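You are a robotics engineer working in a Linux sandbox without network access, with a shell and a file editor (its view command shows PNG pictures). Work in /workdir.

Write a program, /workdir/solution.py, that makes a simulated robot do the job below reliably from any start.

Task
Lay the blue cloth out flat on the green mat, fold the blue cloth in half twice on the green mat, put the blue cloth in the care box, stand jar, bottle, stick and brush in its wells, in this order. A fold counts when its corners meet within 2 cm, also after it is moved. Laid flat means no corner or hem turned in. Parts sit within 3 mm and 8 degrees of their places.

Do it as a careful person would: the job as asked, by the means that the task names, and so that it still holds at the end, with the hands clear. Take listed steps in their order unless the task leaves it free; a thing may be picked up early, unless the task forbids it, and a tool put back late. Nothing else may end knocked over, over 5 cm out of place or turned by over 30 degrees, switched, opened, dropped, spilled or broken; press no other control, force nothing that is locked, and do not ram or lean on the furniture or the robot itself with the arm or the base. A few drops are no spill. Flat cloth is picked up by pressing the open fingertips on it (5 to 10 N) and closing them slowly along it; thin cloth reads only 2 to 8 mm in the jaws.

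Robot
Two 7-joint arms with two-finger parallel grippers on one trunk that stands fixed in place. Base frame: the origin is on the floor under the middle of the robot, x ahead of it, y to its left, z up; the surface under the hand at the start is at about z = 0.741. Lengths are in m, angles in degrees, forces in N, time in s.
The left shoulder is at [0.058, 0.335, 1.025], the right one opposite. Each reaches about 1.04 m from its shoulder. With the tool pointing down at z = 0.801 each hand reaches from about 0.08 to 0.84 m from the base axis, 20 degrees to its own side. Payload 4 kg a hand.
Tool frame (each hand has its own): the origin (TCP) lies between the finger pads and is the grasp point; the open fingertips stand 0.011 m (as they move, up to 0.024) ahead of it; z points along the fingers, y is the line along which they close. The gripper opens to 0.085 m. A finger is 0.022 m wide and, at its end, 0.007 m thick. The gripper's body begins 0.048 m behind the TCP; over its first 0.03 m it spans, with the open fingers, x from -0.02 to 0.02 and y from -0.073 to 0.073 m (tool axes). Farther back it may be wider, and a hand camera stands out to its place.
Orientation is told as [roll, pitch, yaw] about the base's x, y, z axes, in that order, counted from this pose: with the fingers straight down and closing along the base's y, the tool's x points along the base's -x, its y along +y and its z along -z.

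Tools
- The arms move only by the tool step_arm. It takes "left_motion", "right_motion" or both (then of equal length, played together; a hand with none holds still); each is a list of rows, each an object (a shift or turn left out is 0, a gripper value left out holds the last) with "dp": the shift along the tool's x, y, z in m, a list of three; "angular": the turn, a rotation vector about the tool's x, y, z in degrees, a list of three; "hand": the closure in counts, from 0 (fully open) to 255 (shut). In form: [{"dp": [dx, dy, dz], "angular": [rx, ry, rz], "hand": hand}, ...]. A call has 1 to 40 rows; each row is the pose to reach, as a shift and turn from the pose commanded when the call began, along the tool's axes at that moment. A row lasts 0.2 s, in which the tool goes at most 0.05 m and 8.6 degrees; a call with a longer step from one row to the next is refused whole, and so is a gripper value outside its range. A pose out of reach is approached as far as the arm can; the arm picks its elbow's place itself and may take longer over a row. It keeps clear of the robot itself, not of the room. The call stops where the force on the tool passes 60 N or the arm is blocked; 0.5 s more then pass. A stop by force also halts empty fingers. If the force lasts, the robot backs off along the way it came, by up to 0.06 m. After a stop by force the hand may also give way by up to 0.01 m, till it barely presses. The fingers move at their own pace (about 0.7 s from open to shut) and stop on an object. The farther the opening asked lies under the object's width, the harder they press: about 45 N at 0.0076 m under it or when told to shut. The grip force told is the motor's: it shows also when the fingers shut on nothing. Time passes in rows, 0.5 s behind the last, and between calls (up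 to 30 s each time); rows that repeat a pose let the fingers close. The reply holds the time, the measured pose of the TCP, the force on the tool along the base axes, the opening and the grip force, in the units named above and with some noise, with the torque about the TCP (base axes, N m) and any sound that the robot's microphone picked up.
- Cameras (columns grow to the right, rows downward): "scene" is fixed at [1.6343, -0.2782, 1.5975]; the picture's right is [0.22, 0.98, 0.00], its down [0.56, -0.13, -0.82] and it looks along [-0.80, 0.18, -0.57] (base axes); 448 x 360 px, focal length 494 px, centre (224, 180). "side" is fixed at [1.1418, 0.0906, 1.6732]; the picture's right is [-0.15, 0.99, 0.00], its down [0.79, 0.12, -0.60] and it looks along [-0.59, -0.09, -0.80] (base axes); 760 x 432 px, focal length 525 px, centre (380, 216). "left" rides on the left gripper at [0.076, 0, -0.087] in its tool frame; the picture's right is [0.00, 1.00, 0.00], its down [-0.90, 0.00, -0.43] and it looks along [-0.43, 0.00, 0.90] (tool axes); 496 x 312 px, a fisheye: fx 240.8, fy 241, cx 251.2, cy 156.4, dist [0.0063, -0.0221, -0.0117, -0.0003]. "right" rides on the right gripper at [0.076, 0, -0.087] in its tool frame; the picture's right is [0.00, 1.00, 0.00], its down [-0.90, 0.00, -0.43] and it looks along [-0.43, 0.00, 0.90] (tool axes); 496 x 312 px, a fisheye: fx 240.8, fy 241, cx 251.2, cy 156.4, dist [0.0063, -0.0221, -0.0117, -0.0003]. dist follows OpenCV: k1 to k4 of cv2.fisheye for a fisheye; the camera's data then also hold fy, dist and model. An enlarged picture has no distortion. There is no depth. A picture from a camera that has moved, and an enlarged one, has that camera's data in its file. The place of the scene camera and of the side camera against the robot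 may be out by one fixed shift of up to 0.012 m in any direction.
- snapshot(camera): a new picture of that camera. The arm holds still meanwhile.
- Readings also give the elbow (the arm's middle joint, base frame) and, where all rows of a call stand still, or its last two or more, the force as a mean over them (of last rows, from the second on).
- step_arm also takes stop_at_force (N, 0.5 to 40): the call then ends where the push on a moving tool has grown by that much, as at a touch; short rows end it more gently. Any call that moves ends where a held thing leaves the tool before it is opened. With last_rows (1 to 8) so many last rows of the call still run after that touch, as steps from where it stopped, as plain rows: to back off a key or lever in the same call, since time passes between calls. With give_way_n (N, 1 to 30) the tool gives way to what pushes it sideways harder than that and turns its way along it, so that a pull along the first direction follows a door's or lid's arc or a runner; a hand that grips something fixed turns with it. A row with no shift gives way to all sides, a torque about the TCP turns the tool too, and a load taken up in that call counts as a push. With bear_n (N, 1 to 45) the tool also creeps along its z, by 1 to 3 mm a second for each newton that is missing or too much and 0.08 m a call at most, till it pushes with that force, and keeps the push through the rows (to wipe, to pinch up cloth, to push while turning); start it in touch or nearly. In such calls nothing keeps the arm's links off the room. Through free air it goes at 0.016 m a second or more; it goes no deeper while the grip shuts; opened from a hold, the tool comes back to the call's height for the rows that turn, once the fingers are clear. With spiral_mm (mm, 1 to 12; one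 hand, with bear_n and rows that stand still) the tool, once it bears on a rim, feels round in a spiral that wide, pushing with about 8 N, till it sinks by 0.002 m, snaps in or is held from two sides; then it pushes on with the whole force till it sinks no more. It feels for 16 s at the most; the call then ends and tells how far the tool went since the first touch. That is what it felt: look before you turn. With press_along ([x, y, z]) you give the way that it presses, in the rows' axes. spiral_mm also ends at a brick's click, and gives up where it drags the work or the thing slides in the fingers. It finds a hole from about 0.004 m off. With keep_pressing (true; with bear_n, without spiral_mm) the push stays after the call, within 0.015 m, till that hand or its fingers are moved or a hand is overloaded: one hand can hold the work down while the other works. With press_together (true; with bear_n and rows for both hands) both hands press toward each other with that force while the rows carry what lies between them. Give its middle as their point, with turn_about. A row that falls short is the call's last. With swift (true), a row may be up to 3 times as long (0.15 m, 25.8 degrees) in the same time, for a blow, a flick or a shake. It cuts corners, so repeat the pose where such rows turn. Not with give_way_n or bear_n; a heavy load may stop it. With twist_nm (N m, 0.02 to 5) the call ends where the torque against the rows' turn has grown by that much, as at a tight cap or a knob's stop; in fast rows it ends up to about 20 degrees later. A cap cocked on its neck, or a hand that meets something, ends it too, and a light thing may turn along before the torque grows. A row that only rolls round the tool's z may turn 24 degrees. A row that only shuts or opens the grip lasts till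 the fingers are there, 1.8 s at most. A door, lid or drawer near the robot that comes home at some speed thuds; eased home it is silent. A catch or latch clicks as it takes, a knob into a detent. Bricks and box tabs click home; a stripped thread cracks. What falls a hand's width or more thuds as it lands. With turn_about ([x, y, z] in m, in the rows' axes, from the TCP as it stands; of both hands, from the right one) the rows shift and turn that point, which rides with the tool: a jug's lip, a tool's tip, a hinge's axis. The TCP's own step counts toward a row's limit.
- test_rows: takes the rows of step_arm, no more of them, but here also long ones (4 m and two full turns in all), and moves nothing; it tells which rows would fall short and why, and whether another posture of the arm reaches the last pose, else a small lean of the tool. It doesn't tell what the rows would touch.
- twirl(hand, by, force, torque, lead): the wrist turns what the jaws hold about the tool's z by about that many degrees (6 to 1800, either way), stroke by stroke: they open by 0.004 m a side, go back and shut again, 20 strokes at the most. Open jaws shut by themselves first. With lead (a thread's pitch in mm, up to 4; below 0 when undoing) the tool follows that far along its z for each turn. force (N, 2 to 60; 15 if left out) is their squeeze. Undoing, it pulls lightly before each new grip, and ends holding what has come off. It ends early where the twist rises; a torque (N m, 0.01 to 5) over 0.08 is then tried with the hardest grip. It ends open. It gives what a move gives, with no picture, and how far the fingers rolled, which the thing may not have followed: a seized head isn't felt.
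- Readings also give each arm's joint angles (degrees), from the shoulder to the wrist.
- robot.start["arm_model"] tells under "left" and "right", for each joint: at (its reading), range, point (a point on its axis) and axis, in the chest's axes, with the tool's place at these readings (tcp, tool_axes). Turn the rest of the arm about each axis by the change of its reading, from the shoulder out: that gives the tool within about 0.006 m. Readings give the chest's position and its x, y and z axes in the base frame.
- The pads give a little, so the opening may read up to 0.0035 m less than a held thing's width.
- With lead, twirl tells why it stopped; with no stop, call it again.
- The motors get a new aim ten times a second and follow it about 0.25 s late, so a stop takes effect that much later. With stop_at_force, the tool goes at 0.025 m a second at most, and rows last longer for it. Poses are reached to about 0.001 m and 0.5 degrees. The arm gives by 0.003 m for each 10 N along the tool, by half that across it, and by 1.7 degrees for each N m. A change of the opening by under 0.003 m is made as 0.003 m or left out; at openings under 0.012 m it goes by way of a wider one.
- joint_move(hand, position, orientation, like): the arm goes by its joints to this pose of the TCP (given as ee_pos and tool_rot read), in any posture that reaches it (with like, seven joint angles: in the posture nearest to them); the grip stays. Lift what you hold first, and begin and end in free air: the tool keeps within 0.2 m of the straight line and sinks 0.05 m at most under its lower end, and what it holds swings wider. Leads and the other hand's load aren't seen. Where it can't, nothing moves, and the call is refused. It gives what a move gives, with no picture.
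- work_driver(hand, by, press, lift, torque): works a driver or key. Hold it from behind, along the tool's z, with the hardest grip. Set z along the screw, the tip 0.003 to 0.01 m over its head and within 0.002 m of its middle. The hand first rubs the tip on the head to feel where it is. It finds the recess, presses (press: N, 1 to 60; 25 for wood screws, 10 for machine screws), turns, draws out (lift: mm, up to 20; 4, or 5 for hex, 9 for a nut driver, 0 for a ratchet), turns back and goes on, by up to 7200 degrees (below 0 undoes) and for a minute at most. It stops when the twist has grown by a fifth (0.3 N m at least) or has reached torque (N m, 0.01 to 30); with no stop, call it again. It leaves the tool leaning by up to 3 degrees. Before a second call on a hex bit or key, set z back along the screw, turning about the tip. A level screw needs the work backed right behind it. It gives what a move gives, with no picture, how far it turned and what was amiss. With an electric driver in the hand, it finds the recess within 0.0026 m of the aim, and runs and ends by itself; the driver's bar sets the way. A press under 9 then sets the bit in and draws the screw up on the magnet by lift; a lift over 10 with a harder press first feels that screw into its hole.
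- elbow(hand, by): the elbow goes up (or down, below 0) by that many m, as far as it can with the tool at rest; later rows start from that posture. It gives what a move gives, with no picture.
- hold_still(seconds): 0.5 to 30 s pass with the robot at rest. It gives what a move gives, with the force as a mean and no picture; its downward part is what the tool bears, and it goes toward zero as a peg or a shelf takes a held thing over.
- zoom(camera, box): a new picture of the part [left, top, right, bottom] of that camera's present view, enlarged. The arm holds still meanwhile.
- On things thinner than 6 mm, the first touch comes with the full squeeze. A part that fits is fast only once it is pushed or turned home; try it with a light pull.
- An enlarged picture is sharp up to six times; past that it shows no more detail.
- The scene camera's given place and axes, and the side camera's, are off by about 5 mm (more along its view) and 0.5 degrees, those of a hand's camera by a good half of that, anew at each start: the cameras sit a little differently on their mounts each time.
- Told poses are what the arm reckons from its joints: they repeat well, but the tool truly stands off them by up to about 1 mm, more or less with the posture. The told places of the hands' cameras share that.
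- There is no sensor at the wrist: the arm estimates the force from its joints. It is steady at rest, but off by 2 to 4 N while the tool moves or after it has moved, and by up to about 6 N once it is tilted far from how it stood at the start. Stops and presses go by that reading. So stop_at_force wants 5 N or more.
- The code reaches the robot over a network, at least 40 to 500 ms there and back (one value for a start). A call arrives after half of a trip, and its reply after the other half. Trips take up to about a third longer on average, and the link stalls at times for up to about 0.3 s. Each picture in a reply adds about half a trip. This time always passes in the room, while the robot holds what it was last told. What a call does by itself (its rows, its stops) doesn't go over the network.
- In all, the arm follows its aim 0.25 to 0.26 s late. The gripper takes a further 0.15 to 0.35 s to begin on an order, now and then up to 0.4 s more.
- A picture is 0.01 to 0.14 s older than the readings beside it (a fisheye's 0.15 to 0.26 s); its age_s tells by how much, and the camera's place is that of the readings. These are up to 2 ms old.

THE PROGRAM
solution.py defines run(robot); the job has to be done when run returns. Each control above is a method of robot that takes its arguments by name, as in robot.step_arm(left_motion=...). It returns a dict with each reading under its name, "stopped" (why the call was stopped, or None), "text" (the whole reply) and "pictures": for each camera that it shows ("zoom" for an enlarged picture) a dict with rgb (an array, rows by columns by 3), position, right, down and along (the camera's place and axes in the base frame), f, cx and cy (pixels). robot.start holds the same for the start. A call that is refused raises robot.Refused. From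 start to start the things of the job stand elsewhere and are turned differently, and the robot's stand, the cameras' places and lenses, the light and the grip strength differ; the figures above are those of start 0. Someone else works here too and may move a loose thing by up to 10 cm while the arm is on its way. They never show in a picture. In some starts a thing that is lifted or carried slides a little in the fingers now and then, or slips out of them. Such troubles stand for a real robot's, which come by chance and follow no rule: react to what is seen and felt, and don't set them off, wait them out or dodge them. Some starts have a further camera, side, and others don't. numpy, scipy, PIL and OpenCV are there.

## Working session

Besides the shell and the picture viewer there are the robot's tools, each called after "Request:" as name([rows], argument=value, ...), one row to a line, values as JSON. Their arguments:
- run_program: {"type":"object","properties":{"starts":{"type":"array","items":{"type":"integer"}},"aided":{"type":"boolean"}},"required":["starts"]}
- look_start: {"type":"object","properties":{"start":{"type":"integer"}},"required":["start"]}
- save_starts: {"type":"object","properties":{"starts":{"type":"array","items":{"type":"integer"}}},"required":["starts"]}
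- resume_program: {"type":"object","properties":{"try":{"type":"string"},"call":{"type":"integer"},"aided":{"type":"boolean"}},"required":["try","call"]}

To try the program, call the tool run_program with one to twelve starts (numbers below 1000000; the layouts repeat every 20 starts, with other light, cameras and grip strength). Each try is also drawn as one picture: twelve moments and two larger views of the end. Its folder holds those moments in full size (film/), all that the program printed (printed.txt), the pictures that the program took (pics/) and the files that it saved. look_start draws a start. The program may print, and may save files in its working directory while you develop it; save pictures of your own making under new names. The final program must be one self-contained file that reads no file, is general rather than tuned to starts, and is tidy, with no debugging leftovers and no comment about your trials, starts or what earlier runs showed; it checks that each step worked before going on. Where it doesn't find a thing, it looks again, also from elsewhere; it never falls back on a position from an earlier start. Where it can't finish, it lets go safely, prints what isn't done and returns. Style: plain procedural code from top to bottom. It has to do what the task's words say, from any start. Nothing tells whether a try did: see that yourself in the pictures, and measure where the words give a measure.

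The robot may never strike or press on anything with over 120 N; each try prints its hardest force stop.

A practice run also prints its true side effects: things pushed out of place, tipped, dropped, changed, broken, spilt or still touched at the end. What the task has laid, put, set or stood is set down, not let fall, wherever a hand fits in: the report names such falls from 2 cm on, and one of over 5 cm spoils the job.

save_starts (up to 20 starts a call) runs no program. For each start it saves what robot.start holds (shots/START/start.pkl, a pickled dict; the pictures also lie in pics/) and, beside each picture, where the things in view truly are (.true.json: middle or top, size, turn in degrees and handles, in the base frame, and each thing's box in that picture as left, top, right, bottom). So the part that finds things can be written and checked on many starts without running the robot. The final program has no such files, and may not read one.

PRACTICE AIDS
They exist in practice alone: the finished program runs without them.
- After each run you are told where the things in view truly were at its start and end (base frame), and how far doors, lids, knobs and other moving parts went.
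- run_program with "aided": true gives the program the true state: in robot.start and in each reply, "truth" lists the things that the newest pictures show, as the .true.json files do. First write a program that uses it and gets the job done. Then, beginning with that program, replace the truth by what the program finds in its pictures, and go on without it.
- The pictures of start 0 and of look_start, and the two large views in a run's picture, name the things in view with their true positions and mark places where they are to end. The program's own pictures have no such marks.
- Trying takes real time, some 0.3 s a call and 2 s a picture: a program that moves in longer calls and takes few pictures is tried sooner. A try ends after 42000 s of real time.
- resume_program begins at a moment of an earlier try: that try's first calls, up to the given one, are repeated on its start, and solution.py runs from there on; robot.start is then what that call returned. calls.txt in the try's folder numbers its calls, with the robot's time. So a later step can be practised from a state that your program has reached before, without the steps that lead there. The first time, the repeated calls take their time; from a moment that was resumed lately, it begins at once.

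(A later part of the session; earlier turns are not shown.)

```bash
cd /workdir; cat src/c_outline.py src/d_handle.py
```

```text
# ---------------------------------------------------------------- seeing the cloth

PITCH = 0.0015          # of the cloth's plan views
SPACING = 0.004         # of the points on its outline
HEM = 0.31              # rough length of a hem


def cloth_in(pic, centre, half=0.36):
    """The cloth's middle, area and outline (counterclockwise) in a picture, and whether all of it shows."""
    places = grid(centre, half, PITCH)
    view = plan(pic, places)
    mask = largest(blue(view))
    if mask.sum() * PITCH ** 2 < 0.004:
        return None
    border = max(cv2.findContours(mask.astype(np.uint8), cv2.RETR_EXTERNAL, cv2.CHAIN_APPROX_NONE)[0], key=len)[:, 0]
    line = ndimage.gaussian_filter1d(places[border[:, 1], border[:, 0]], 1.2, axis=0, mode='wrap')
    if np.sum(line[:, 0] * np.roll(line[:, 1], -1) - line[:, 1] * np.roll(line[:, 0], -1)) < 0:
        line = line[::-1]
    line = np.vstack([line, line[:1]])
    run = np.r_[0, np.cumsum(norm(np.diff(line, axis=0)))]
    marks = np.linspace(0, run[-1], int(run[-1] / SPACING), endpoint=False)
    seen = ndimage.binary_erosion(view.sum(-1) > 0, iterations=4)
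    return {'middle': places[mask].mean(0), 'area': mask.sum() * PITCH ** 2, 'whole': not (mask & ~seen).any(),
            'outline': np.stack([np.interp(marks, run, line[:, k]) for k in (0, 1)], 1), 'pic': pic,
            'depth': ndimage.distance_transform_edt(mask) * PITCH, 'origin': places[0, 0]}


def inside(cloth, points):
    """How far these points lie inside the cloth's outline."""
    cells = (np.asarray(points) - cloth['origin']) / PITCH
    return ndimage.map_coordinates(cloth['depth'], np.moveaxis(cells, -1, 0), order=1)


def turning(outline, reach):
    """The angle by which the outline turns left at each point, judged from so many points on either side."""
    return wrap(angle((np.roll(outline, -reach, 0) - outline).T) - angle((outline - np.roll(outline, reach, 0)).T))


def hems(cloth):
    """Stretches of the outline that may be a hem between two corners, the likeliest first."""
    outline = cloth['outline']
    count = len(outline)
    turn = turning(outline, 5)
    inward = unit(angle((np.roll(outline, -5, 0) - np.roll(outline, 5, 0)).T) + 90).T
    thin = inside(cloth, outline + 0.05 * inward) < 0.03
    peaks = np.nonzero((turn > 35) & (turn == ndimage.maximum_filter1d(turn, 11, mode='wrap')))[0]
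    notches = np.nonzero((turn < -15) & (turn == ndimage.minimum_filter1d(turn, 11, mode='wrap')))[0]
    corners = {i: min(turn[i], 85, 190 - turn[i]) / 85 for i in peaks}
    starts = {**{(i + 4) % count: 0.4 for i in notches}, **corners}
    ends = {**{(i - 4) % count: 0.4 for i in notches}, **corners}
    found = []
    for i, first in starts.items():
        for j, last in ends.items():
            between = np.arange(i, i + (j - i) % count + 1) % count
            length = len(between) * SPACING
            if 0.12 < length < 0.46 and norm(outline[i] - outline[j]) > 0.1:
                bends = turn[between[7:-7]]
                flaws = max(bends.max() - 30, 0) / 130 + max(-bends.min() - 12, 0) / 45 + 2 * thin[between[7:-7]].mean()
                misfit = max((HEM - 0.02 - length) / 0.12, (length - HEM - 0.02) / 0.05, 0)
                found.append((first + last - flaws - misfit + 3 * min(length - HEM, 0), outline[between]))
    return sorted(found, key=lambda hem: -hem[0])


def quadrangle(cloth):
    """Corners (counterclockwise) of the four straight lines that fit the outline."""
    outline = cloth['outline']
    middle, sides, turn = cv2.minAreaRect(outline.astype(np.float32))
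    lines = []
    for k in range(4):
        out = unit(turn + 90 * k)
        u, v = (outline - middle) @ square_to(out), (outline - middle) @ out
        part = np.abs(u) / sides[1 - k % 2] < 0.87 * v / sides[k % 2]
        weights = np.ones(part.sum())
        for _ in range(6):
            fit = np.polyfit(u[part], v[part], 1, w=weights)
            weights = 1 / np.hypot(v[part] - np.polyval(fit, u[part]), 0.002)
        normal = out - fit[0] * square_to(out)
        lines.append([*normal, fit[1] + normal @ middle])
    lines = np.array(lines)
    return np.array([np.linalg.solve(lines[[k - 1, k], :2], lines[[k - 1, k], 2]) for k in range(4)])


def missing(cloth):
    """How far the cloth stays from each corner of its quadrangle."""
    return norm(quadrangle(cloth)[:, None] - cloth['outline']).min(1)


def threads(cloth):
    """Lines across the cloth along its weave: how much shorter each is than on a flat square, and its two ends."""
    corners, share = quadrangle(cloth), np.linspace(0, 1, 7)[:, None, None]
    ends = np.vstack([corners[[0, 3]] * (1 - share) + corners[[1, 2]] * share,
                      corners[[0, 1]] * (1 - share) + corners[[3, 2]] * share])
    ends = cloth['outline'][np.argmin(norm(ends[:, :, None] - cloth['outline']), -1)]
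    lengths = norm(ends[:, 0] - ends[:, 1])
    return np.clip(np.percentile(lengths, 80), HEM, 1.05 * HEM) - lengths, ends


def lies_flat(cloth, tolerance):
    """Whether the cloth lies on the mat as a full square, with no corner or hem turned in."""
    return (cloth['area'] > 0.9 * HEM ** 2 and threads(cloth)[0].max() < tolerance and missing(cloth).max() < 0.6 * tolerance
            and np.abs(cloth['outline'] - state['mat']).max() < state['mat size'])


def damage(cloth, hem):
    """How far the corners at this hem's ends are out of true, once the cloth lies nearly open."""
    if cloth['area'] < 0.8 * HEM ** 2:
        return 0
    corners = quadrangle(cloth)
    faults = missing(cloth) + 0.001 * np.abs(turning(corners, 1) - 90)
    return sum(faults[np.argmin(norm(corners - end))] for end in hem[[0, -1]])


def look_at_cloth(hand=None, radius=0.25):
    """Look down on the cloth, from wherever it takes to see all of it. With a hand given, the other stays put."""
    best = None
    for attempt in range(4):
        centre = state['cloth']
        eye = hand or (LEFT if centre[1] > 0.08 else RIGHT)
        view = look_pose(eye, above(centre), min(radius * 1.9 + 0.03 * attempt, 0.52))
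        goals = {eye: view} if hand else {**{other: rest_pose(other) for other in HANDS}, eye: view}
        travel(goals, grip={other: FULL for other in goals}, settle=1)
        cloth = cloth_in(close_up(eye, above(centre), radius * (1 + 0.15 * attempt)), centre)
        if cloth and cloth['whole'] and norm(cloth['outline'] - centre).max() < 1.25 * radius * (1 + 0.15 * attempt):
            state['cloth'] = cloth['middle']
            return cloth
        best = cloth or best
        cloth = cloth_in(snapshot(eye), centre, 0.6) or cloth_in(snapshot('scene'), state['mat'], 0.6)
        if cloth:
            state['cloth'] = cloth['middle']
    if best is None:
        raise Trouble('the cloth was not found')
    return best

# ---------------------------------------------------------------- handling the cloth

PAD = 0.011             # half the width of a finger
PINCH = 0.04            # opening from which flat cloth is gathered


def touch_pose(hand, place, heading, width=PINCH, lean=0):
    """Pose with both open fingertips on the table round the place; None where no lean along the heading reaches it.

    A lean that is asked for points the fingers away from the shoulder.
    """
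    outward = 1 if abs(wrap(heading - bearing(hand, place))) < 90 else -1
    for extra in sorted(range(-25, 46), key=abs):
        slope = outward * (lean + extra)
        q = make_pose(hand, above(place, PAD * abs(np.sin(np.radians(slope)))), heading, slope * unit(heading))
        q = backed(q, tips_ahead(width) - TIP)
        if within_reach(hand, q):
            return q
    return None


def corner_pose(hand, cloth, corner, heading=None):
    """Pose nearest to a corner in which both fingertips come down on the cloth."""
    heading = bearing(hand, corner) if heading is None else heading
    rough = touch_pose(hand, corner, heading)
    heel = 0 if rough is None else np.clip(rough[4:] @ unit(heading) / 8, -1, 1) * 0.004
    pads = [(s * 0.007 - heel) * unit(heading) + t * (PINCH / 2 + 0.012) * unit(heading + 90)
            for s in (-1, 1) for t in (-1, 1)]
    places = grid(corner, 0.09, 0.002).reshape(-1, 2)
    shortfall = np.maximum(0.006 - inside(cloth, places[:, None] + pads).min(1), 0)
    return touch_pose(hand, places[np.argmin(norm(places - corner) + 30 * shortfall)], heading)


def well_inside(cloth, place, depth):
    """The nearest place that lies so far inside the cloth's outline."""
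    places = grid(place, 0.06, 0.002).reshape(-1, 2)
    return places[np.argmin(norm(places - place) + 30 * np.maximum(depth - inside(cloth, places), 0))]


def bear(paths, widths, force, **options):
    """Follow the paths while pressing on the table."""
    if len(paths) == 1:
        options['press_along'] = (-tool(next(iter(paths)))[1][2]).tolist()
    reply = step(paths, widths, bear_n=force, **options)
    peek(reply)


def press(hands, force=8, **options):
    bear({hand: [pose(hand)] * 3 for hand in hands}, None, force, **options)


def slide(hand, goal, force):
    """Slide the pressing fingertips over the table to the goal."""
    start = pose(hand)
    count = int(max(norm(goal[:2] - start[:2]) / 0.018, norm(goal[3:] - start[3:]) / 6)) + 2
    bear({hand: np.linspace(start, np.r_[goal[:2], start[2], goal[3:]], count)[-40:]}, None, force)


def land(poses, width):
    """Bring the fingertips down at this opening and press them on the cloth; tells whether they got there."""
    if any(q is None for q in poses.values()):
        return False
    grip, hovers = {hand: width for hand in poses}, {hand: raised(hand, q, 0.045) for hand, q in poses.items()}
    nearer = min(poses, key=lambda hand: poses[hand][0])
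    if np.ptp([q[0] for q in poses.values()]) > max(0.1, 1.5 * np.ptp([q[1] for q in poses.values()])):
        other = other_than(nearer)
        aside = reaching(other, above(poses[other][:2] + [0, 0.25 * SIGN[other]], 0.2), poses[other][3])
        travel({nearer: hovers[nearer], other: aside}, grip=grip)
    if not travel(hovers, grip=grip):
        return False
    raise_elbows(poses)
    close = {hand: [backed(q, 0.006) if len(poses) > 1 else shifted(q, 0, 0, 0.006)] for hand, q in poses.items()}
    if not move(close, speed=0.1, grip=grip):
        return False
    press(poses)
    return True


def knead(widths, shifts, force=8):
    """Work the pressing fingers through these openings while each hand slides through its list of shifts."""
    jog = 0.0008 * (np.arange(len(widths)) % 2)         # rows that only work the grip would be slow
    paths = {hand: [shifted(shifted(pose(hand), *shift), tiny) for shift, tiny in zip(way, jog)]
             for hand, way in shifts.items()}
    bear(paths, {hand: widths for hand in shifts}, force)


def gather(hands, width=PINCH, sweep=(0, 0)):
    """Close the pressing fingers slowly, so that the cloth rises between them."""
    widths = np.r_[np.linspace(width, 0.013, int(width / 0.0075))[1:], 0, 0, 0, 0, 0]
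    way = np.outer(1 - np.r_[width, widths[:-1]] / width, sweep)
    knead(widths, {hand: way for hand in hands})


def held(hands):
    return all(holding(hand) for hand in hands)


def pinch(poses, width=PINCH):
    """Pinch up the uppermost layer at these poses; tells whether every hand has it."""
    if not land(poses, width):
        return False
    gather(poses, width)
    lift(poses, 0.02)
    peek('say', 'pinch', *[(hand[0], reading(hand, 'grip_width'), reading(hand, 'grip_force')) for hand in poses])
    return held(poses)


def nip(hand, edge, inward, depth, heading):
    """Pin the cloth so far inside its edge with one finger and sweep all layers up against it with the other."""
    width = depth + 0.01
    if not land({hand: touch_pose(hand, edge + (depth - width / 2) * inward, heading, width)}, width):
        return False
    gather([hand], width, (width / 2 - 0.003) * inward)
    return True


def let_go():
    """Set down whatever a hand holds of the cloth, and lift both hands clear."""
    full = [hand for hand in HANDS if reading(hand, 'grip_width') < 0.012]
    low = [hand for hand in HANDS if hand in full or pose(hand)[2] < state['table'] + 0.06]
    laden = [hand for hand in full if holding(hand)]
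    if len(laden) == 1 and pose(laden[0])[2] > state['table'] + 0.1:
        hand, other = laden[0], other_than(laden[0])
        travel({other: rest_pose(other)}, grip={other: FULL})
        go(hand, *[reaching(hand, above(state['mat'] + [0, SIGN[hand] * aside], height), pose(hand)[3])
                   for aside, height in ((-0.1, 0.3), (0.12, 0.05))], speed=0.15)
        low = full = laden
    if full:
        move({hand: [reaching(hand, above(pose(hand), 0.012), pose(hand)[3], pose(hand)[4:])] for hand in full},
             speed=0.12)
        set_grip(full, 0.03)
    if low:
        lift(low, 0.07)


def grasp(keep_lean=False):
    """How the hands stand on the line from the right to the left one: middle, direction and each hand's seat."""
    tips = np.array([pose(hand)[:2] for hand in HANDS])
    line = 90 + wrap(angle(tips[0] - tips[1]) - 90)
    seats = {hand: [(tip - tips.mean(0)) @ unit(line), pose(hand)[3] - line, keep_lean * pose(hand)[4:] @ unit(line)]
             for hand, tip in zip(HANDS, tips)}
    return {'middle': tips.mean(0), 'line': line, 'seats': seats}


def carry(hold, *stations, speed=0.13, settle=0):
    """Move the holding hands as one through stations of middle, height and lean; tells whether they still hold."""
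    ways = {hand: [reaching(hand, above(middle + offset * unit(hold['line']), height), hold['line'] + heading,
                            own * unit(hold['line']) + lean) for middle, height, lean in stations]
            for hand, (offset, heading, own) in hold['seats'].items()}
    hold['middle'] = stations[-1][0]
    move(ways, speed=speed, spin=30, settle=settle)
    return held(ways)


def swing(hold, middle, height, line):
    """Carry the hanging cloth to a place, turning it on the way; tells whether the hands still hold."""
    count = int(abs(line - hold['line']) / 12) + 1
    rise = pose(next(iter(hold['seats'])))[2] - state['table']
    course = np.linspace([*hold['middle'], rise, hold['line']], [*middle, height, line], count + 1)[1:]
    ways = {hand: [reaching(hand, above(at[:2] + offset * unit(at[3]), at[2]), at[3] + heading, own * unit(at[3]))
                   for at in course] for hand, (offset, heading, own) in hold['seats'].items()}
    hold.update(middle=np.array(middle), line=line)
    move(ways, speed=0.14, spin=30, settle=2)
    return held(ways)


def tauten(hold, span):
    """Draw the hands apart till the cloth between them is just taut, to this span at the most."""
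    line = unit(hold['line'])
    slack = span - (pose(LEFT) - pose(RIGHT))[:2] @ line
    if slack > 0.003:
        taut = not go(LEFT, shifted(pose(LEFT), *(slack * line)), speed=0.05, stop_at_force=5)
        half = (pose(LEFT) - pose(RIGHT))[:2] @ line / 2 - 0.004 * taut
        hold['middle'] = (pose(LEFT) + pose(RIGHT))[:2] / 2
        for hand in HANDS:
            hold['seats'][hand][0] = SIGN[hand] * half
    peek('say', 'taut', slack, 2 * hold['seats'][LEFT][0], reading(LEFT, 'contact_force'), reading(LEFT, 'grip_width'), reading(RIGHT, 'grip_width'))
    return held(HANDS)


def lay(hold, foot, way, length, end, lean=0, drag=0.008):
    """Let the hanging cloth's lower edge touch at the foot, lay the rest down along the way and drag it on a little."""
    profile = [(0.1 * length + 0.6 * drag, length - 0.018, 0), (0.6 * length + 0.7 * drag, 0.55 * length, 0.5),
               (length + 0.7 * drag - 0.025, max(end, 0.035), 1), (length + drag, end, 1)]
    return carry(hold, *[(foot + way * s, z, -way * lean * share) for s, z, share in profile], speed=0.11)
```

```bash
cd /workdir; cat src/e_spread.py src/f_fold.py; cat dev/u8.py dev/wrap.py
```

```text
# ---------------------------------------------------------------- laying the cloth flat

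def on_mat(wish, room):
    """The place nearest to the wished one that lies within so much of the mat's middle."""
    return np.clip(wish, state['mat'] - room, state['mat'] + room)


def hem_grip(cloth, hem):
    """Poses that pinch both ends of a hem, the way it faces once it runs from right to left, and whether the
    pinches raise ridges along it; None where the hands cannot take it."""
    near = hem[0, 1] > hem[-1, 1]
    ends = dict(zip(HANDS, hem[[0, -1] if near else [-1, 0]]))
    line = angle(ends[LEFT] - ends[RIGHT])
    if abs(line - 90) > 72:
        return None
    poses = {hand: corner_pose(hand, cloth, end, line - 90 + 90 * SIGN[hand]) for hand, end in ends.items()}
    neat = apart(poses) and norm(hem[0] - hem[-1]) > HEM - 0.06 and all(norm(q[4:]) < 8 for q in poses.values())
    if not neat:
        poses = {hand: corner_pose(hand, cloth, end) for hand, end in ends.items()}
    return (poses, unit(180 * near), neat) if apart(poses) else None


def haul(cloth, corner, firmly):
    """Press the fingertips on a corner, or pinch it, and drag the cloth by it across the middle of the mat."""
    spot = on_mat([0.5, 0], 0.02)
    start = well_inside(cloth, corner, 0.016)
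    goal = spot + 0.18 * along(spot - start)
    hand = min(HANDS, key=lambda hand: norm([start, goal] - shoulder(hand)[:2]).max())
    travel({other_than(hand): rest_pose(other_than(hand))})
    if firmly and pinch({hand: corner_pose(hand, cloth, corner)}):
        go(hand, reaching(hand, above(goal, 0.015), bearing(hand, goal)), speed=0.1)
    elif not firmly and land({hand: touch_pose(hand, start, bearing(hand, start), 0)}, 0):
        slide(hand, reaching(hand, above(goal), bearing(hand, goal)), 6)
    state['cloth'] = spot


def stroke_out(hold):
    """Free the held hem: tip the hands so that only their near fingers bear on it, open them and draw it out."""
    middle, tip, inward = hold['middle'] + [0.028, 0], 14, 0.008
    for hand in HANDS:
        hold['seats'][hand][0] -= SIGN[hand] * inward
    carry(hold, (middle, 0.005, (-12, 0)), (middle, 0.004, (tip, 0)), speed=0.05)
    press(HANDS, 5)
    widths = np.r_[np.linspace(0.013, 0.05, 6), [0.05] * 9]
    rise = np.r_[0, widths[:-1]] / 2 * np.sin(np.radians(tip))
    drawn = np.interp(range(len(widths)), [5, 13], [0, 1])
    knead(widths, {hand: np.c_[-0.07 * drawn, (inward + 0.003) * SIGN[hand] * drawn, rise] for hand in HANDS}, 5)


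def shake_out(poses, way, neat):
    """Hang the cloth from both ends of a hem and lay it down on the mat, with that hem last."""
    if not pinch(poses):
        return False
    hold, spot = grasp(), on_mat([0.58, 0], 0.02)
    length, foot = HEM - 0.045, spot - way * (HEM / 2 + 0.015)
    state['cloth'] = spot
    if not (swing(hold, [np.clip(hold['middle'][0], spot[0] - 0.05, spot[0] + 0.1), spot[1]], 0.22, 90)
            and tauten(hold, HEM - (0.028 if neat else 0.04))
            and carry(hold, (spot - 0.08 * way, length + 0.045, 0), (foot - 0.06 * way, length + 0.025, 0), settle=3)
            and lay(hold, foot, way, length, 0.045, lean=-12, drag=0)):
        return False
    if neat and way[0] < 0:
        stroke_out(hold)
    else:
        carry(hold, (hold['middle'] - 0.02 * way, 0.014, 12 * way), speed=0.06)
    return True


def stretch_out(cloth, ends, short):
    """Stroke the cloth outward over each end of a line across it in turn, while the other hand pins it."""
    way = along(ends[0] - ends[1])
    ends = ends if way @ unit(90 + 30 * np.sign(state['mat'][1] - ends[:, 1].mean())) > 0 else ends[::-1]
    starts, goals = {}, {}
    for hand, end, other in zip(HANDS, ends, ends[::-1]):
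        out = along(end - other)
        start = well_inside(cloth, end - 0.045 * out, 0.02) - 0.012 * out
        heading = min(angle(out) + 90, angle(out) - 90, key=lambda h: abs(wrap(h - 45 * SIGN[hand])))
        starts[hand], goals[hand] = (reaching(hand, above(place, 0.004), heading, -14 * out)
                                     for place in (start, on_mat(start + (0.055 + min(short, 0.04)) * out, 0.195)))
    if not (apart(starts) and land(starts, 0.018)):
        return False
    for pin, hand in (HANDS, HANDS[::-1]):
        start = pose(hand)
        stroke = np.linspace(start, np.r_[goals[hand][:2], start[2], goals[hand][3:]], 10)
        bear({pin: [pose(pin)] * 10, hand: stroke}, None, 6)
        if hand == RIGHT:
            go(hand, raised(hand, pose(hand), 0.035), raised(hand, start, 0.03), raised(hand, start, 0.004))
            press(HANDS)
    lift(HANDS, 0.05)
    return True


def smooth(cloth, tolerance):
    """Stretch the cloth along its slackest thread, again and again while that helps."""
    tried, least, idle = np.zeros(14), np.inf, 0
    while idle < 2 and cloth['area'] > 0.75 * HEM ** 2:
        short, ends = threads(cloth)
        if short.max() < tolerance:
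            break
        total = np.maximum(short, 0).sum()
        least, idle = (total, 0) if total < least - 0.01 else (least, idle + 1)
        line = np.argmax(short * 0.6 ** tried)
        tried[line] += 1
        peek('say', 'stretch', line, ends[line], short[line])
        if stretch_out(cloth, ends[line], short[line]):
            cloth = look_at_cloth()
            peek('cloth', cloth)
    return cloth


def spread_cloth():
    """Hang the cloth from its best hem, lay it down and smooth it, till it lies flat on the mat."""
    misses, hauls, stale, best, stroked = 0, 0, 0, 0, False
    for attempt in range(DEV['passes']):
        cloth = look_at_cloth()
        peek('cloth', cloth)
        tolerance = 0.0135 + 0.0005 * attempt
        if cloth['area'] > 0.8 * HEM ** 2 and stroked and missing(cloth).max() < 0.022:
            cloth = smooth(cloth, tolerance)
        if lies_flat(cloth, tolerance):
            return cloth
        stale, best = (0, cloth['area']) if cloth['area'] > 1.02 * best else (stale + 1, best)
        ranked = sorted(hems(cloth)[:6], key=lambda hem: 8 * damage(cloth, hem[1]) - hem[0])
        grips = [grip for grip in (hem_grip(cloth, hem) for _, hem in ranked) if grip]
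        if grips and misses % 3 < 2 and norm(cloth['middle'] - state['mat']) < 0.18:
            poses, faces, neat = grips[(misses % 3 + (stale % 3 == 2) * (stale // 3)) % len(grips)]
            peek('say', 'hem', poses[LEFT][:2], poses[RIGHT][:2], faces[0], 'neat', neat, misses)
            misses = 0 if shake_out(poses, faces, neat) else misses + 1
            stroked = neat and faces[0] < 0
        else:
            ends = ranked[misses // 3 % len(ranked)][1][[0, -1]] if ranked else cloth['outline']
            peek('say', 'haul')
            haul(cloth, ends[np.argmin(norm(ends - state['mat']))], hauls % 3 > 0)
            misses, hauls, stroked = misses + (misses % 3 == 2), hauls + 1, False
        let_go()
    raise Trouble('the cloth could not be laid flat')

# ---------------------------------------------------------------- folding

def facing(cloth, way=0):
    """The cloth's corners as seen along this way: near right, far right, far left, near left."""
    corners = quadrangle(cloth)
    return np.roll(corners, -np.argmin(corners @ unit(way + 45)), 0)


def slip_off(way, depth):
    """Open the leaning fingers a little and draw them off the crease."""
    set_grip(HANDS, 0.022)
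    move({hand: [reaching(hand, pose(hand)[:3] + [*back * way, rise], pose(hand)[3], pose(hand)[4:] * share)
                 for back, rise, share in ((depth + 0.015, 0.02, 1), (depth + 0.02, 0.08, 0.5))] for hand in HANDS}, speed=0.1)


def fold_once(cloth):
    """Lift the flat cloth by its middle line and lay it down double."""
    corners = facing(cloth)
    ends = {LEFT: corners[2:].mean(0), RIGHT: corners[:2].mean(0)}
    line = angle(ends[LEFT] - ends[RIGHT])
    if not pinch({hand: touch_pose(hand, ends[hand] - SIGN[hand] * 0.017 * unit(line),
                                   line - 90 + 90 * SIGN[hand]) for hand in HANDS}):
        return False
    hold = grasp()
    half = np.mean([norm(corners[1] - corners[0]), norm(corners[2] - corners[3])]) / 2
    spot = on_mat([0.52, -0.1], [0.105, 0.035])
    foot, length = spot + [half / 2, 0], half - PINCH / 2
    state['cloth'] = spot
    if not (carry(hold, (hold['middle'], length + 0.03, 0)) and swing(hold, foot + [0.03, 0], length + 0.025, 90)
            and lay(hold, foot, unit(180), length, 0.015, lean=32)):
        return False
    slip_off(unit(180), 0.02)
    return True


def lift_double(cloth, line):
    """Raise the doubled cloth in a ridge from its crease to its hems, and take both layers of that ridge.

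    A pinch at the hems takes the upper layer alone, but lifting it draws the lower one up into the ridge too.
    """
    corners, out, narrow, wide = facing(cloth), unit(line), DEV['narrow'], DEV['wide']
    crease, hem = corners[[0, 3]].mean(0), corners[1:3].mean(0)
    if not pinch({LEFT: touch_pose(LEFT, crease + 0.014 * out, line, narrow, lean=22),
                  RIGHT: touch_pose(RIGHT, hem - 0.015 * out, line, narrow)}, narrow):
        return None
    hold = grasp(keep_lean=True)
    for attempt in range(3):
        if not carry(hold, (hold['middle'], DEV['rise'] + 0.01 * attempt, 0), speed=0.1):
            return None
        peek('ridge', above(hem, 0.02), 0.07)
        set_grip([RIGHT], wide)
        low = shifted(touch_pose(RIGHT, hem - 0.015 * out, line, 0), 0, 0, 0.005)
        go(RIGHT, low, speed=0.06)
        peek('astride', above(hem, 0.02), 0.07)
        widths = np.r_[np.linspace(wide, 0.013, 5)[1:], 0, 0, 0, 0, 0]
        step({RIGHT: [shifted(low, 0.0008 * (k % 2)) for k in range(len(widths))]}, {RIGHT: widths})
        carry(hold, (hold['middle'], 0.05, 0), speed=0.1, settle=1)
        peek('regrasp', above(hem, 0.02), 0.07)
        peek('say', 'regrasp', reading(LEFT, 'grip_width'), reading(RIGHT, 'grip_width'))
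        if reading(RIGHT, 'grip_width') > 0.0026:
            return hold
    return None


def fold_twice(cloth):
    """Lift the doubled cloth by both ends of its short middle line and lay it down in four layers."""
    corners = facing(cloth)
    hold = lift_double(cloth, angle(corners[2] - corners[1] + corners[3] - corners[0]) - 90)
    if hold is None:
        return False
    half = np.mean([norm(corners[2] - corners[1]), norm(corners[3] - corners[0])]) / 2
    spot, way, drag = on_mat([0.6, 0], [0.045, 0.04]), unit(225), 0.045
    foot, length = spot - (half / 2 + drag) * way, half - 0.025
    state['cloth'] = spot
    if not (carry(hold, (hold['middle'], length + 0.035, 0), speed=0.1)
            and swing(hold, foot - 0.02 * way, length + 0.02, 135)):
        return False
    peek('hang', above(foot, 0.08), 0.13)
    peek('say', 'hang', reading(LEFT, 'grip_width'), reading(RIGHT, 'grip_width'))
    if not lay(hold, foot, way, length, 0.018, lean=32, drag=drag):
        return False
    slip_off(way, 0.04)
    return True


def tow(start, heading, goal, way, trail):
    """Places and headings of a hand that tows a thing, trailing by so much, round a smooth bend to the goal."""
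    first, last = start - trail * heading, goal - trail * way
    pull = 0.4 * norm(last - first)
    t = np.linspace(0, 1, 12)[:, None]
    a, b = first + pull * heading, last - pull * way
    track = (1 - t) ** 3 * first + 3 * t * (1 - t) * ((1 - t) * a + t * b) + t ** 3 * last
    tangents = (1 - t) ** 2 * (a - first) + 2 * t * (1 - t) * (b - a) + t ** 2 * (last - b)
    return track + trail * tangents / norm(tangents)[:, None], angle(tangents.T)


def stow_cloth(cloth):
    """Take the folded cloth by the middle of its last crease and draw it over the box's side into its compartment."""
    corners = facing(cloth, 45)
    crease = corners[[0, 3]].mean(0)
    inward = along(corners[1:3].mean(0) - crease)
    if not nip(RIGHT, crease, inward, 0.03, angle(inward) - 90):
        return False
    middle, out = compartment()
    way = -square_to(out)
    places, headings = tow(pose(RIGHT)[:2], -inward, middle - 0.135 * way, way, 0.09)
    heights = np.interp(np.linspace(0, 1, len(places)), [0, 0.2, 0.6, 1], [0.008, 0.04, 0.045, 0.08])
    go(RIGHT, *[reaching(RIGHT, above(place, height), heading + 90)
                for place, height, heading in zip(places, heights, headings)], speed=0.07, spin=25)
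    peek('tow', above(pose(RIGHT)), 0.18)
    if not holding(RIGHT):
        return False
    raise_elbows([RIGHT])
    peek('say', 'stow', reading(RIGHT, 'grip_width'), note_wells(snapshot(RIGHT), middle - 0.14 * out, 0.2))
    middle, out = compartment()
    way = -square_to(out)
    profile = ((-0.11, 0.08), (-0.04, 0.08), (0.025, 0.05), (0.056, 0.02), (0.064, BOX_FLOOR + 0.005))
    go(RIGHT, *[reaching(RIGHT, above(middle + ahead * way, height), angle(out)) for ahead, height in profile], speed=0.06)
    peek('towed', above(middle), 0.15)
    widths = np.r_[np.linspace(0.013, 0.024, 3), 0.024, 0.024]
    step({RIGHT: [shifted(pose(RIGHT), *(0.3 * w * way)) for w in np.r_[0, widths[:-1]]]}, {RIGHT: widths})
    lift([RIGHT], 0.08)
    state['cloth'] = middle
    return True
def guarded(f,*a):
    try: return f(*a)
    except Exception as e:
        import traceback; print(f.__name__,state['now']['time'],traceback.format_exc()[-250:] if not isinstance(e,Trouble) else e); return None
def cloth_part(out):
    state['cloth']=cloth_in(state['robot'].start['pictures']['scene'],state['mat'],0.6)['middle']
    c=spread_cloth(); out.append((state['now']['time'],cloth_truth()))
    ok=fold_once(c); let_go(); c=look_at_cloth(None,0.21); peek('cloth',c); out.append((ok,cloth_truth()[1]))
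    if not ok: return
    ok=fold_twice(c); let_go(); c=look_at_cloth(None,0.15); peek('cloth',c); out.append((ok,cloth_truth()[1])); peek('quarter',above(state['cloth']),0.13)
    if not ok: return
    survey_box()
    ok=stow_cloth(c); let_go(); c=look_at_cloth(None,0.16); peek('cloth',c); out.append((ok,cloth_truth()[1]))
    return ok
class Timed(Logged):
    def __getattr__(s,name):
        if state['now']['time']>DEV['limit'] and DEV.get('who','').count('spread'): raise Trouble('time')
        return Logged.__getattr__(s,name)
def run(robot):
    begin(Timed(robot)); k=which(); DEV.update(limit=290,passes=7,narrow=0.032,rise=(0.05,0.07)[k%2],wide=(0.04,0.06)[k//2%2]); out=[]
    survey_mat()
    ok=guarded(cloth_part,out); print(out, DEV['wall'])

# ---- practice only
import pickle, sys
LOG=[]; DEV={}
def peek(what,*a):
    if isinstance(what,dict):
        extra={k:v for k,v in what.items() if 'reach' in k or 'sound' in k}
        if (what['stopped'] or extra) and 'as much as was asked' not in str(what['stopped']): print('  !',what['time'],DEV['who'],str(what['stopped'])[:70],str(list(extra.values()))[:130] if extra else '')
    elif what=='say': open('notes.txt','a').write(' '.join(str(np.round(x,4).tolist() if isinstance(x,(np.ndarray,float)) else x) for x in (state['now']['time'],*a))+'\n')
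    elif what=='cloth':
        C=quadrangle(a[0]); mm=lambda v:np.round(v*1000).astype(int).tolist(); peek('say','cloth',cloth_truth(),'sides',mm(norm(np.roll(C,-1,0)-C)),'gaps',mm(missing(a[0])),'slack',mm(threads(a[0])[0].max()))
    elif what=='score': pass
    elif what=='data': LOG.append((a[0],a[1],DEV.get('truth'))); pickle.dump(LOG,open('log.pkl','wb'))
    else:
        P=np.array(a[0],float); rad=a[1] if len(a)>1 else 0.2; cam=a[2] if len(a)>2 else 'scene'
        pic=DEV['pics'].get(cam)
        if pic is None: return
        DEV['tag']=what
        if cam in HANDS: call('zoom',camera=cam,box=[170,120,330,280]); return
        uv=project(pic,P); r=pic['f']*rad/np.linalg.norm(P-pic['position']); H,Wd=pic['rgb'].shape[:2]
        try: call('zoom',camera=cam,box=[int(max(0,uv[0]-r)),int(max(0,uv[1]-r)),int(min(Wd,uv[0]+r)),int(min(H,uv[1]+r))])
        except Exception as e: print('peek',e)
def truth(name): return next((t for t in DEV.get('truth') or [] if t['name']==name),None)
def cloth_truth():
    c=truth('blue cloth')
    if c is None: return None
    C=np.array(c['own_corners']); return (c['lies_open'],np.round(np.linalg.norm(C[:,None]-C[None],axis=2)[np.triu_indices(4,1)]*1000).astype(int).tolist())
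class Logged:
    def __init__(s,r):
        s.r=r; s.start=r.start; s.Refused=r.Refused; DEV['truth']=r.start.get('truth'); DEV['pics']=dict(r.start.get('pictures',{})); DEV['n']=0
    def __getattr__(s,name):
        def f(**kw):
            fr=sys._getframe(1); names=[]
            while fr and len(names)<8: names.append(fr.f_code.co_name); fr=fr.f_back
            names=[n for n in names if not n.startswith('<') and n not in('call','step','move','go','travel','snapshot','close_up','peek')]
            DEV['who']='/'.join(names[:2][::-1]); r=getattr(s.r,name)(**kw); DEV['n']+=1
            if 'truth' in r: DEV['truth']=r['truth']
            if 'right_elbow' in r:
                open('steps.txt','a').write(f"{DEV['n']} {r['time']} {name} {DEV['who']} L{r['left_ee_pos']} {r['left_grip_width']} R{r['right_ee_pos']} {r['right_grip_width']} e{r['right_elbow'][1]} {str(r['stopped'])[:50]} {(truth('blue cloth') or {}).get('own_corners')}\n")
                if state['mat'].any(): DEV['wall']=min(DEV.get('wall',(9,)),(round(float(r['right_elbow'][1]-state['mat'][1]+0.56),3),r['time']))
            if name in('zoom','snapshot'):
                cam=kw['camera']; p=dict(r['pictures']['zoom' if name=='zoom' else cam]); p['rgb']=cv2.imencode('.png',p['rgb'])[1]; p['cam']=cam; p['n']=DEV['n']; p['time']=state['now']['time']
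                if cam in HANDS: p['tcp'],p['axes']=tool(cam); p['mount']=state['mount'][cam]; p['width']=reading(cam,'grip_width')
                p['state']=pickle.loads(pickle.dumps({k:v for k,v in state.items() if k not in('robot','now','lens')}))
                LOG.append((DEV.pop('tag',DEV['who']),p,DEV['truth'])); pickle.dump(LOG,open('log.pkl','wb'))
            return r
        return f
KEYS=[[0.467, 0.278, 1.041], [0.477, 0.406, 1.067], [0.489, 0.237, 0.984], [0.462, 0.286, 1.09], [0.493, 0.228, 1.039], [0.547, 0.306, 0.994], [0.501, 0.209, 1.016], [0.52, 0.35, 1.004], [0.512, 0.181, 1.014], [0.507, 0.195, 1.042], [0.529, 0.225, 0.989], [0.485, 0.245, 1.075], [0.51, 0.323, 1.014], [0.515, 0.334, 1.037], [0.503, 0.205, 1.018], [0.516, 0.357, 1.005], [0.508, 0.367, 1.079], [0.535, 0.528, 0.997], [0.49, 0.235, 1.067], [0.436, 0.324, 1.084]]
def which(): return int(np.argmin(np.linalg.norm(np.array(KEYS)-state['robot'].start['left_ee_pos'],axis=1)))
NAMES={'jar':'polish jar','bottle':'dip bottle','stick':'rouge stick','brush':'dusting brush'}
def off_truth(name,q):
    t=truth(NAMES[name]); return None if t is None else (np.round((np.array(t['centre'][:2])-q[:2])*1000).astype(int).tolist(),t['foot_top_z'][0],t['tilt'])
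def well_error(name):
    t=truth('care box')
    return None if t is None else np.round((state['wells'][name]-t['top'][:2]-[-0.14,dict(jar=.07,bottle=.0116,stick=-.0382,brush=-.0828)[name]])*1000,1).tolist()
```

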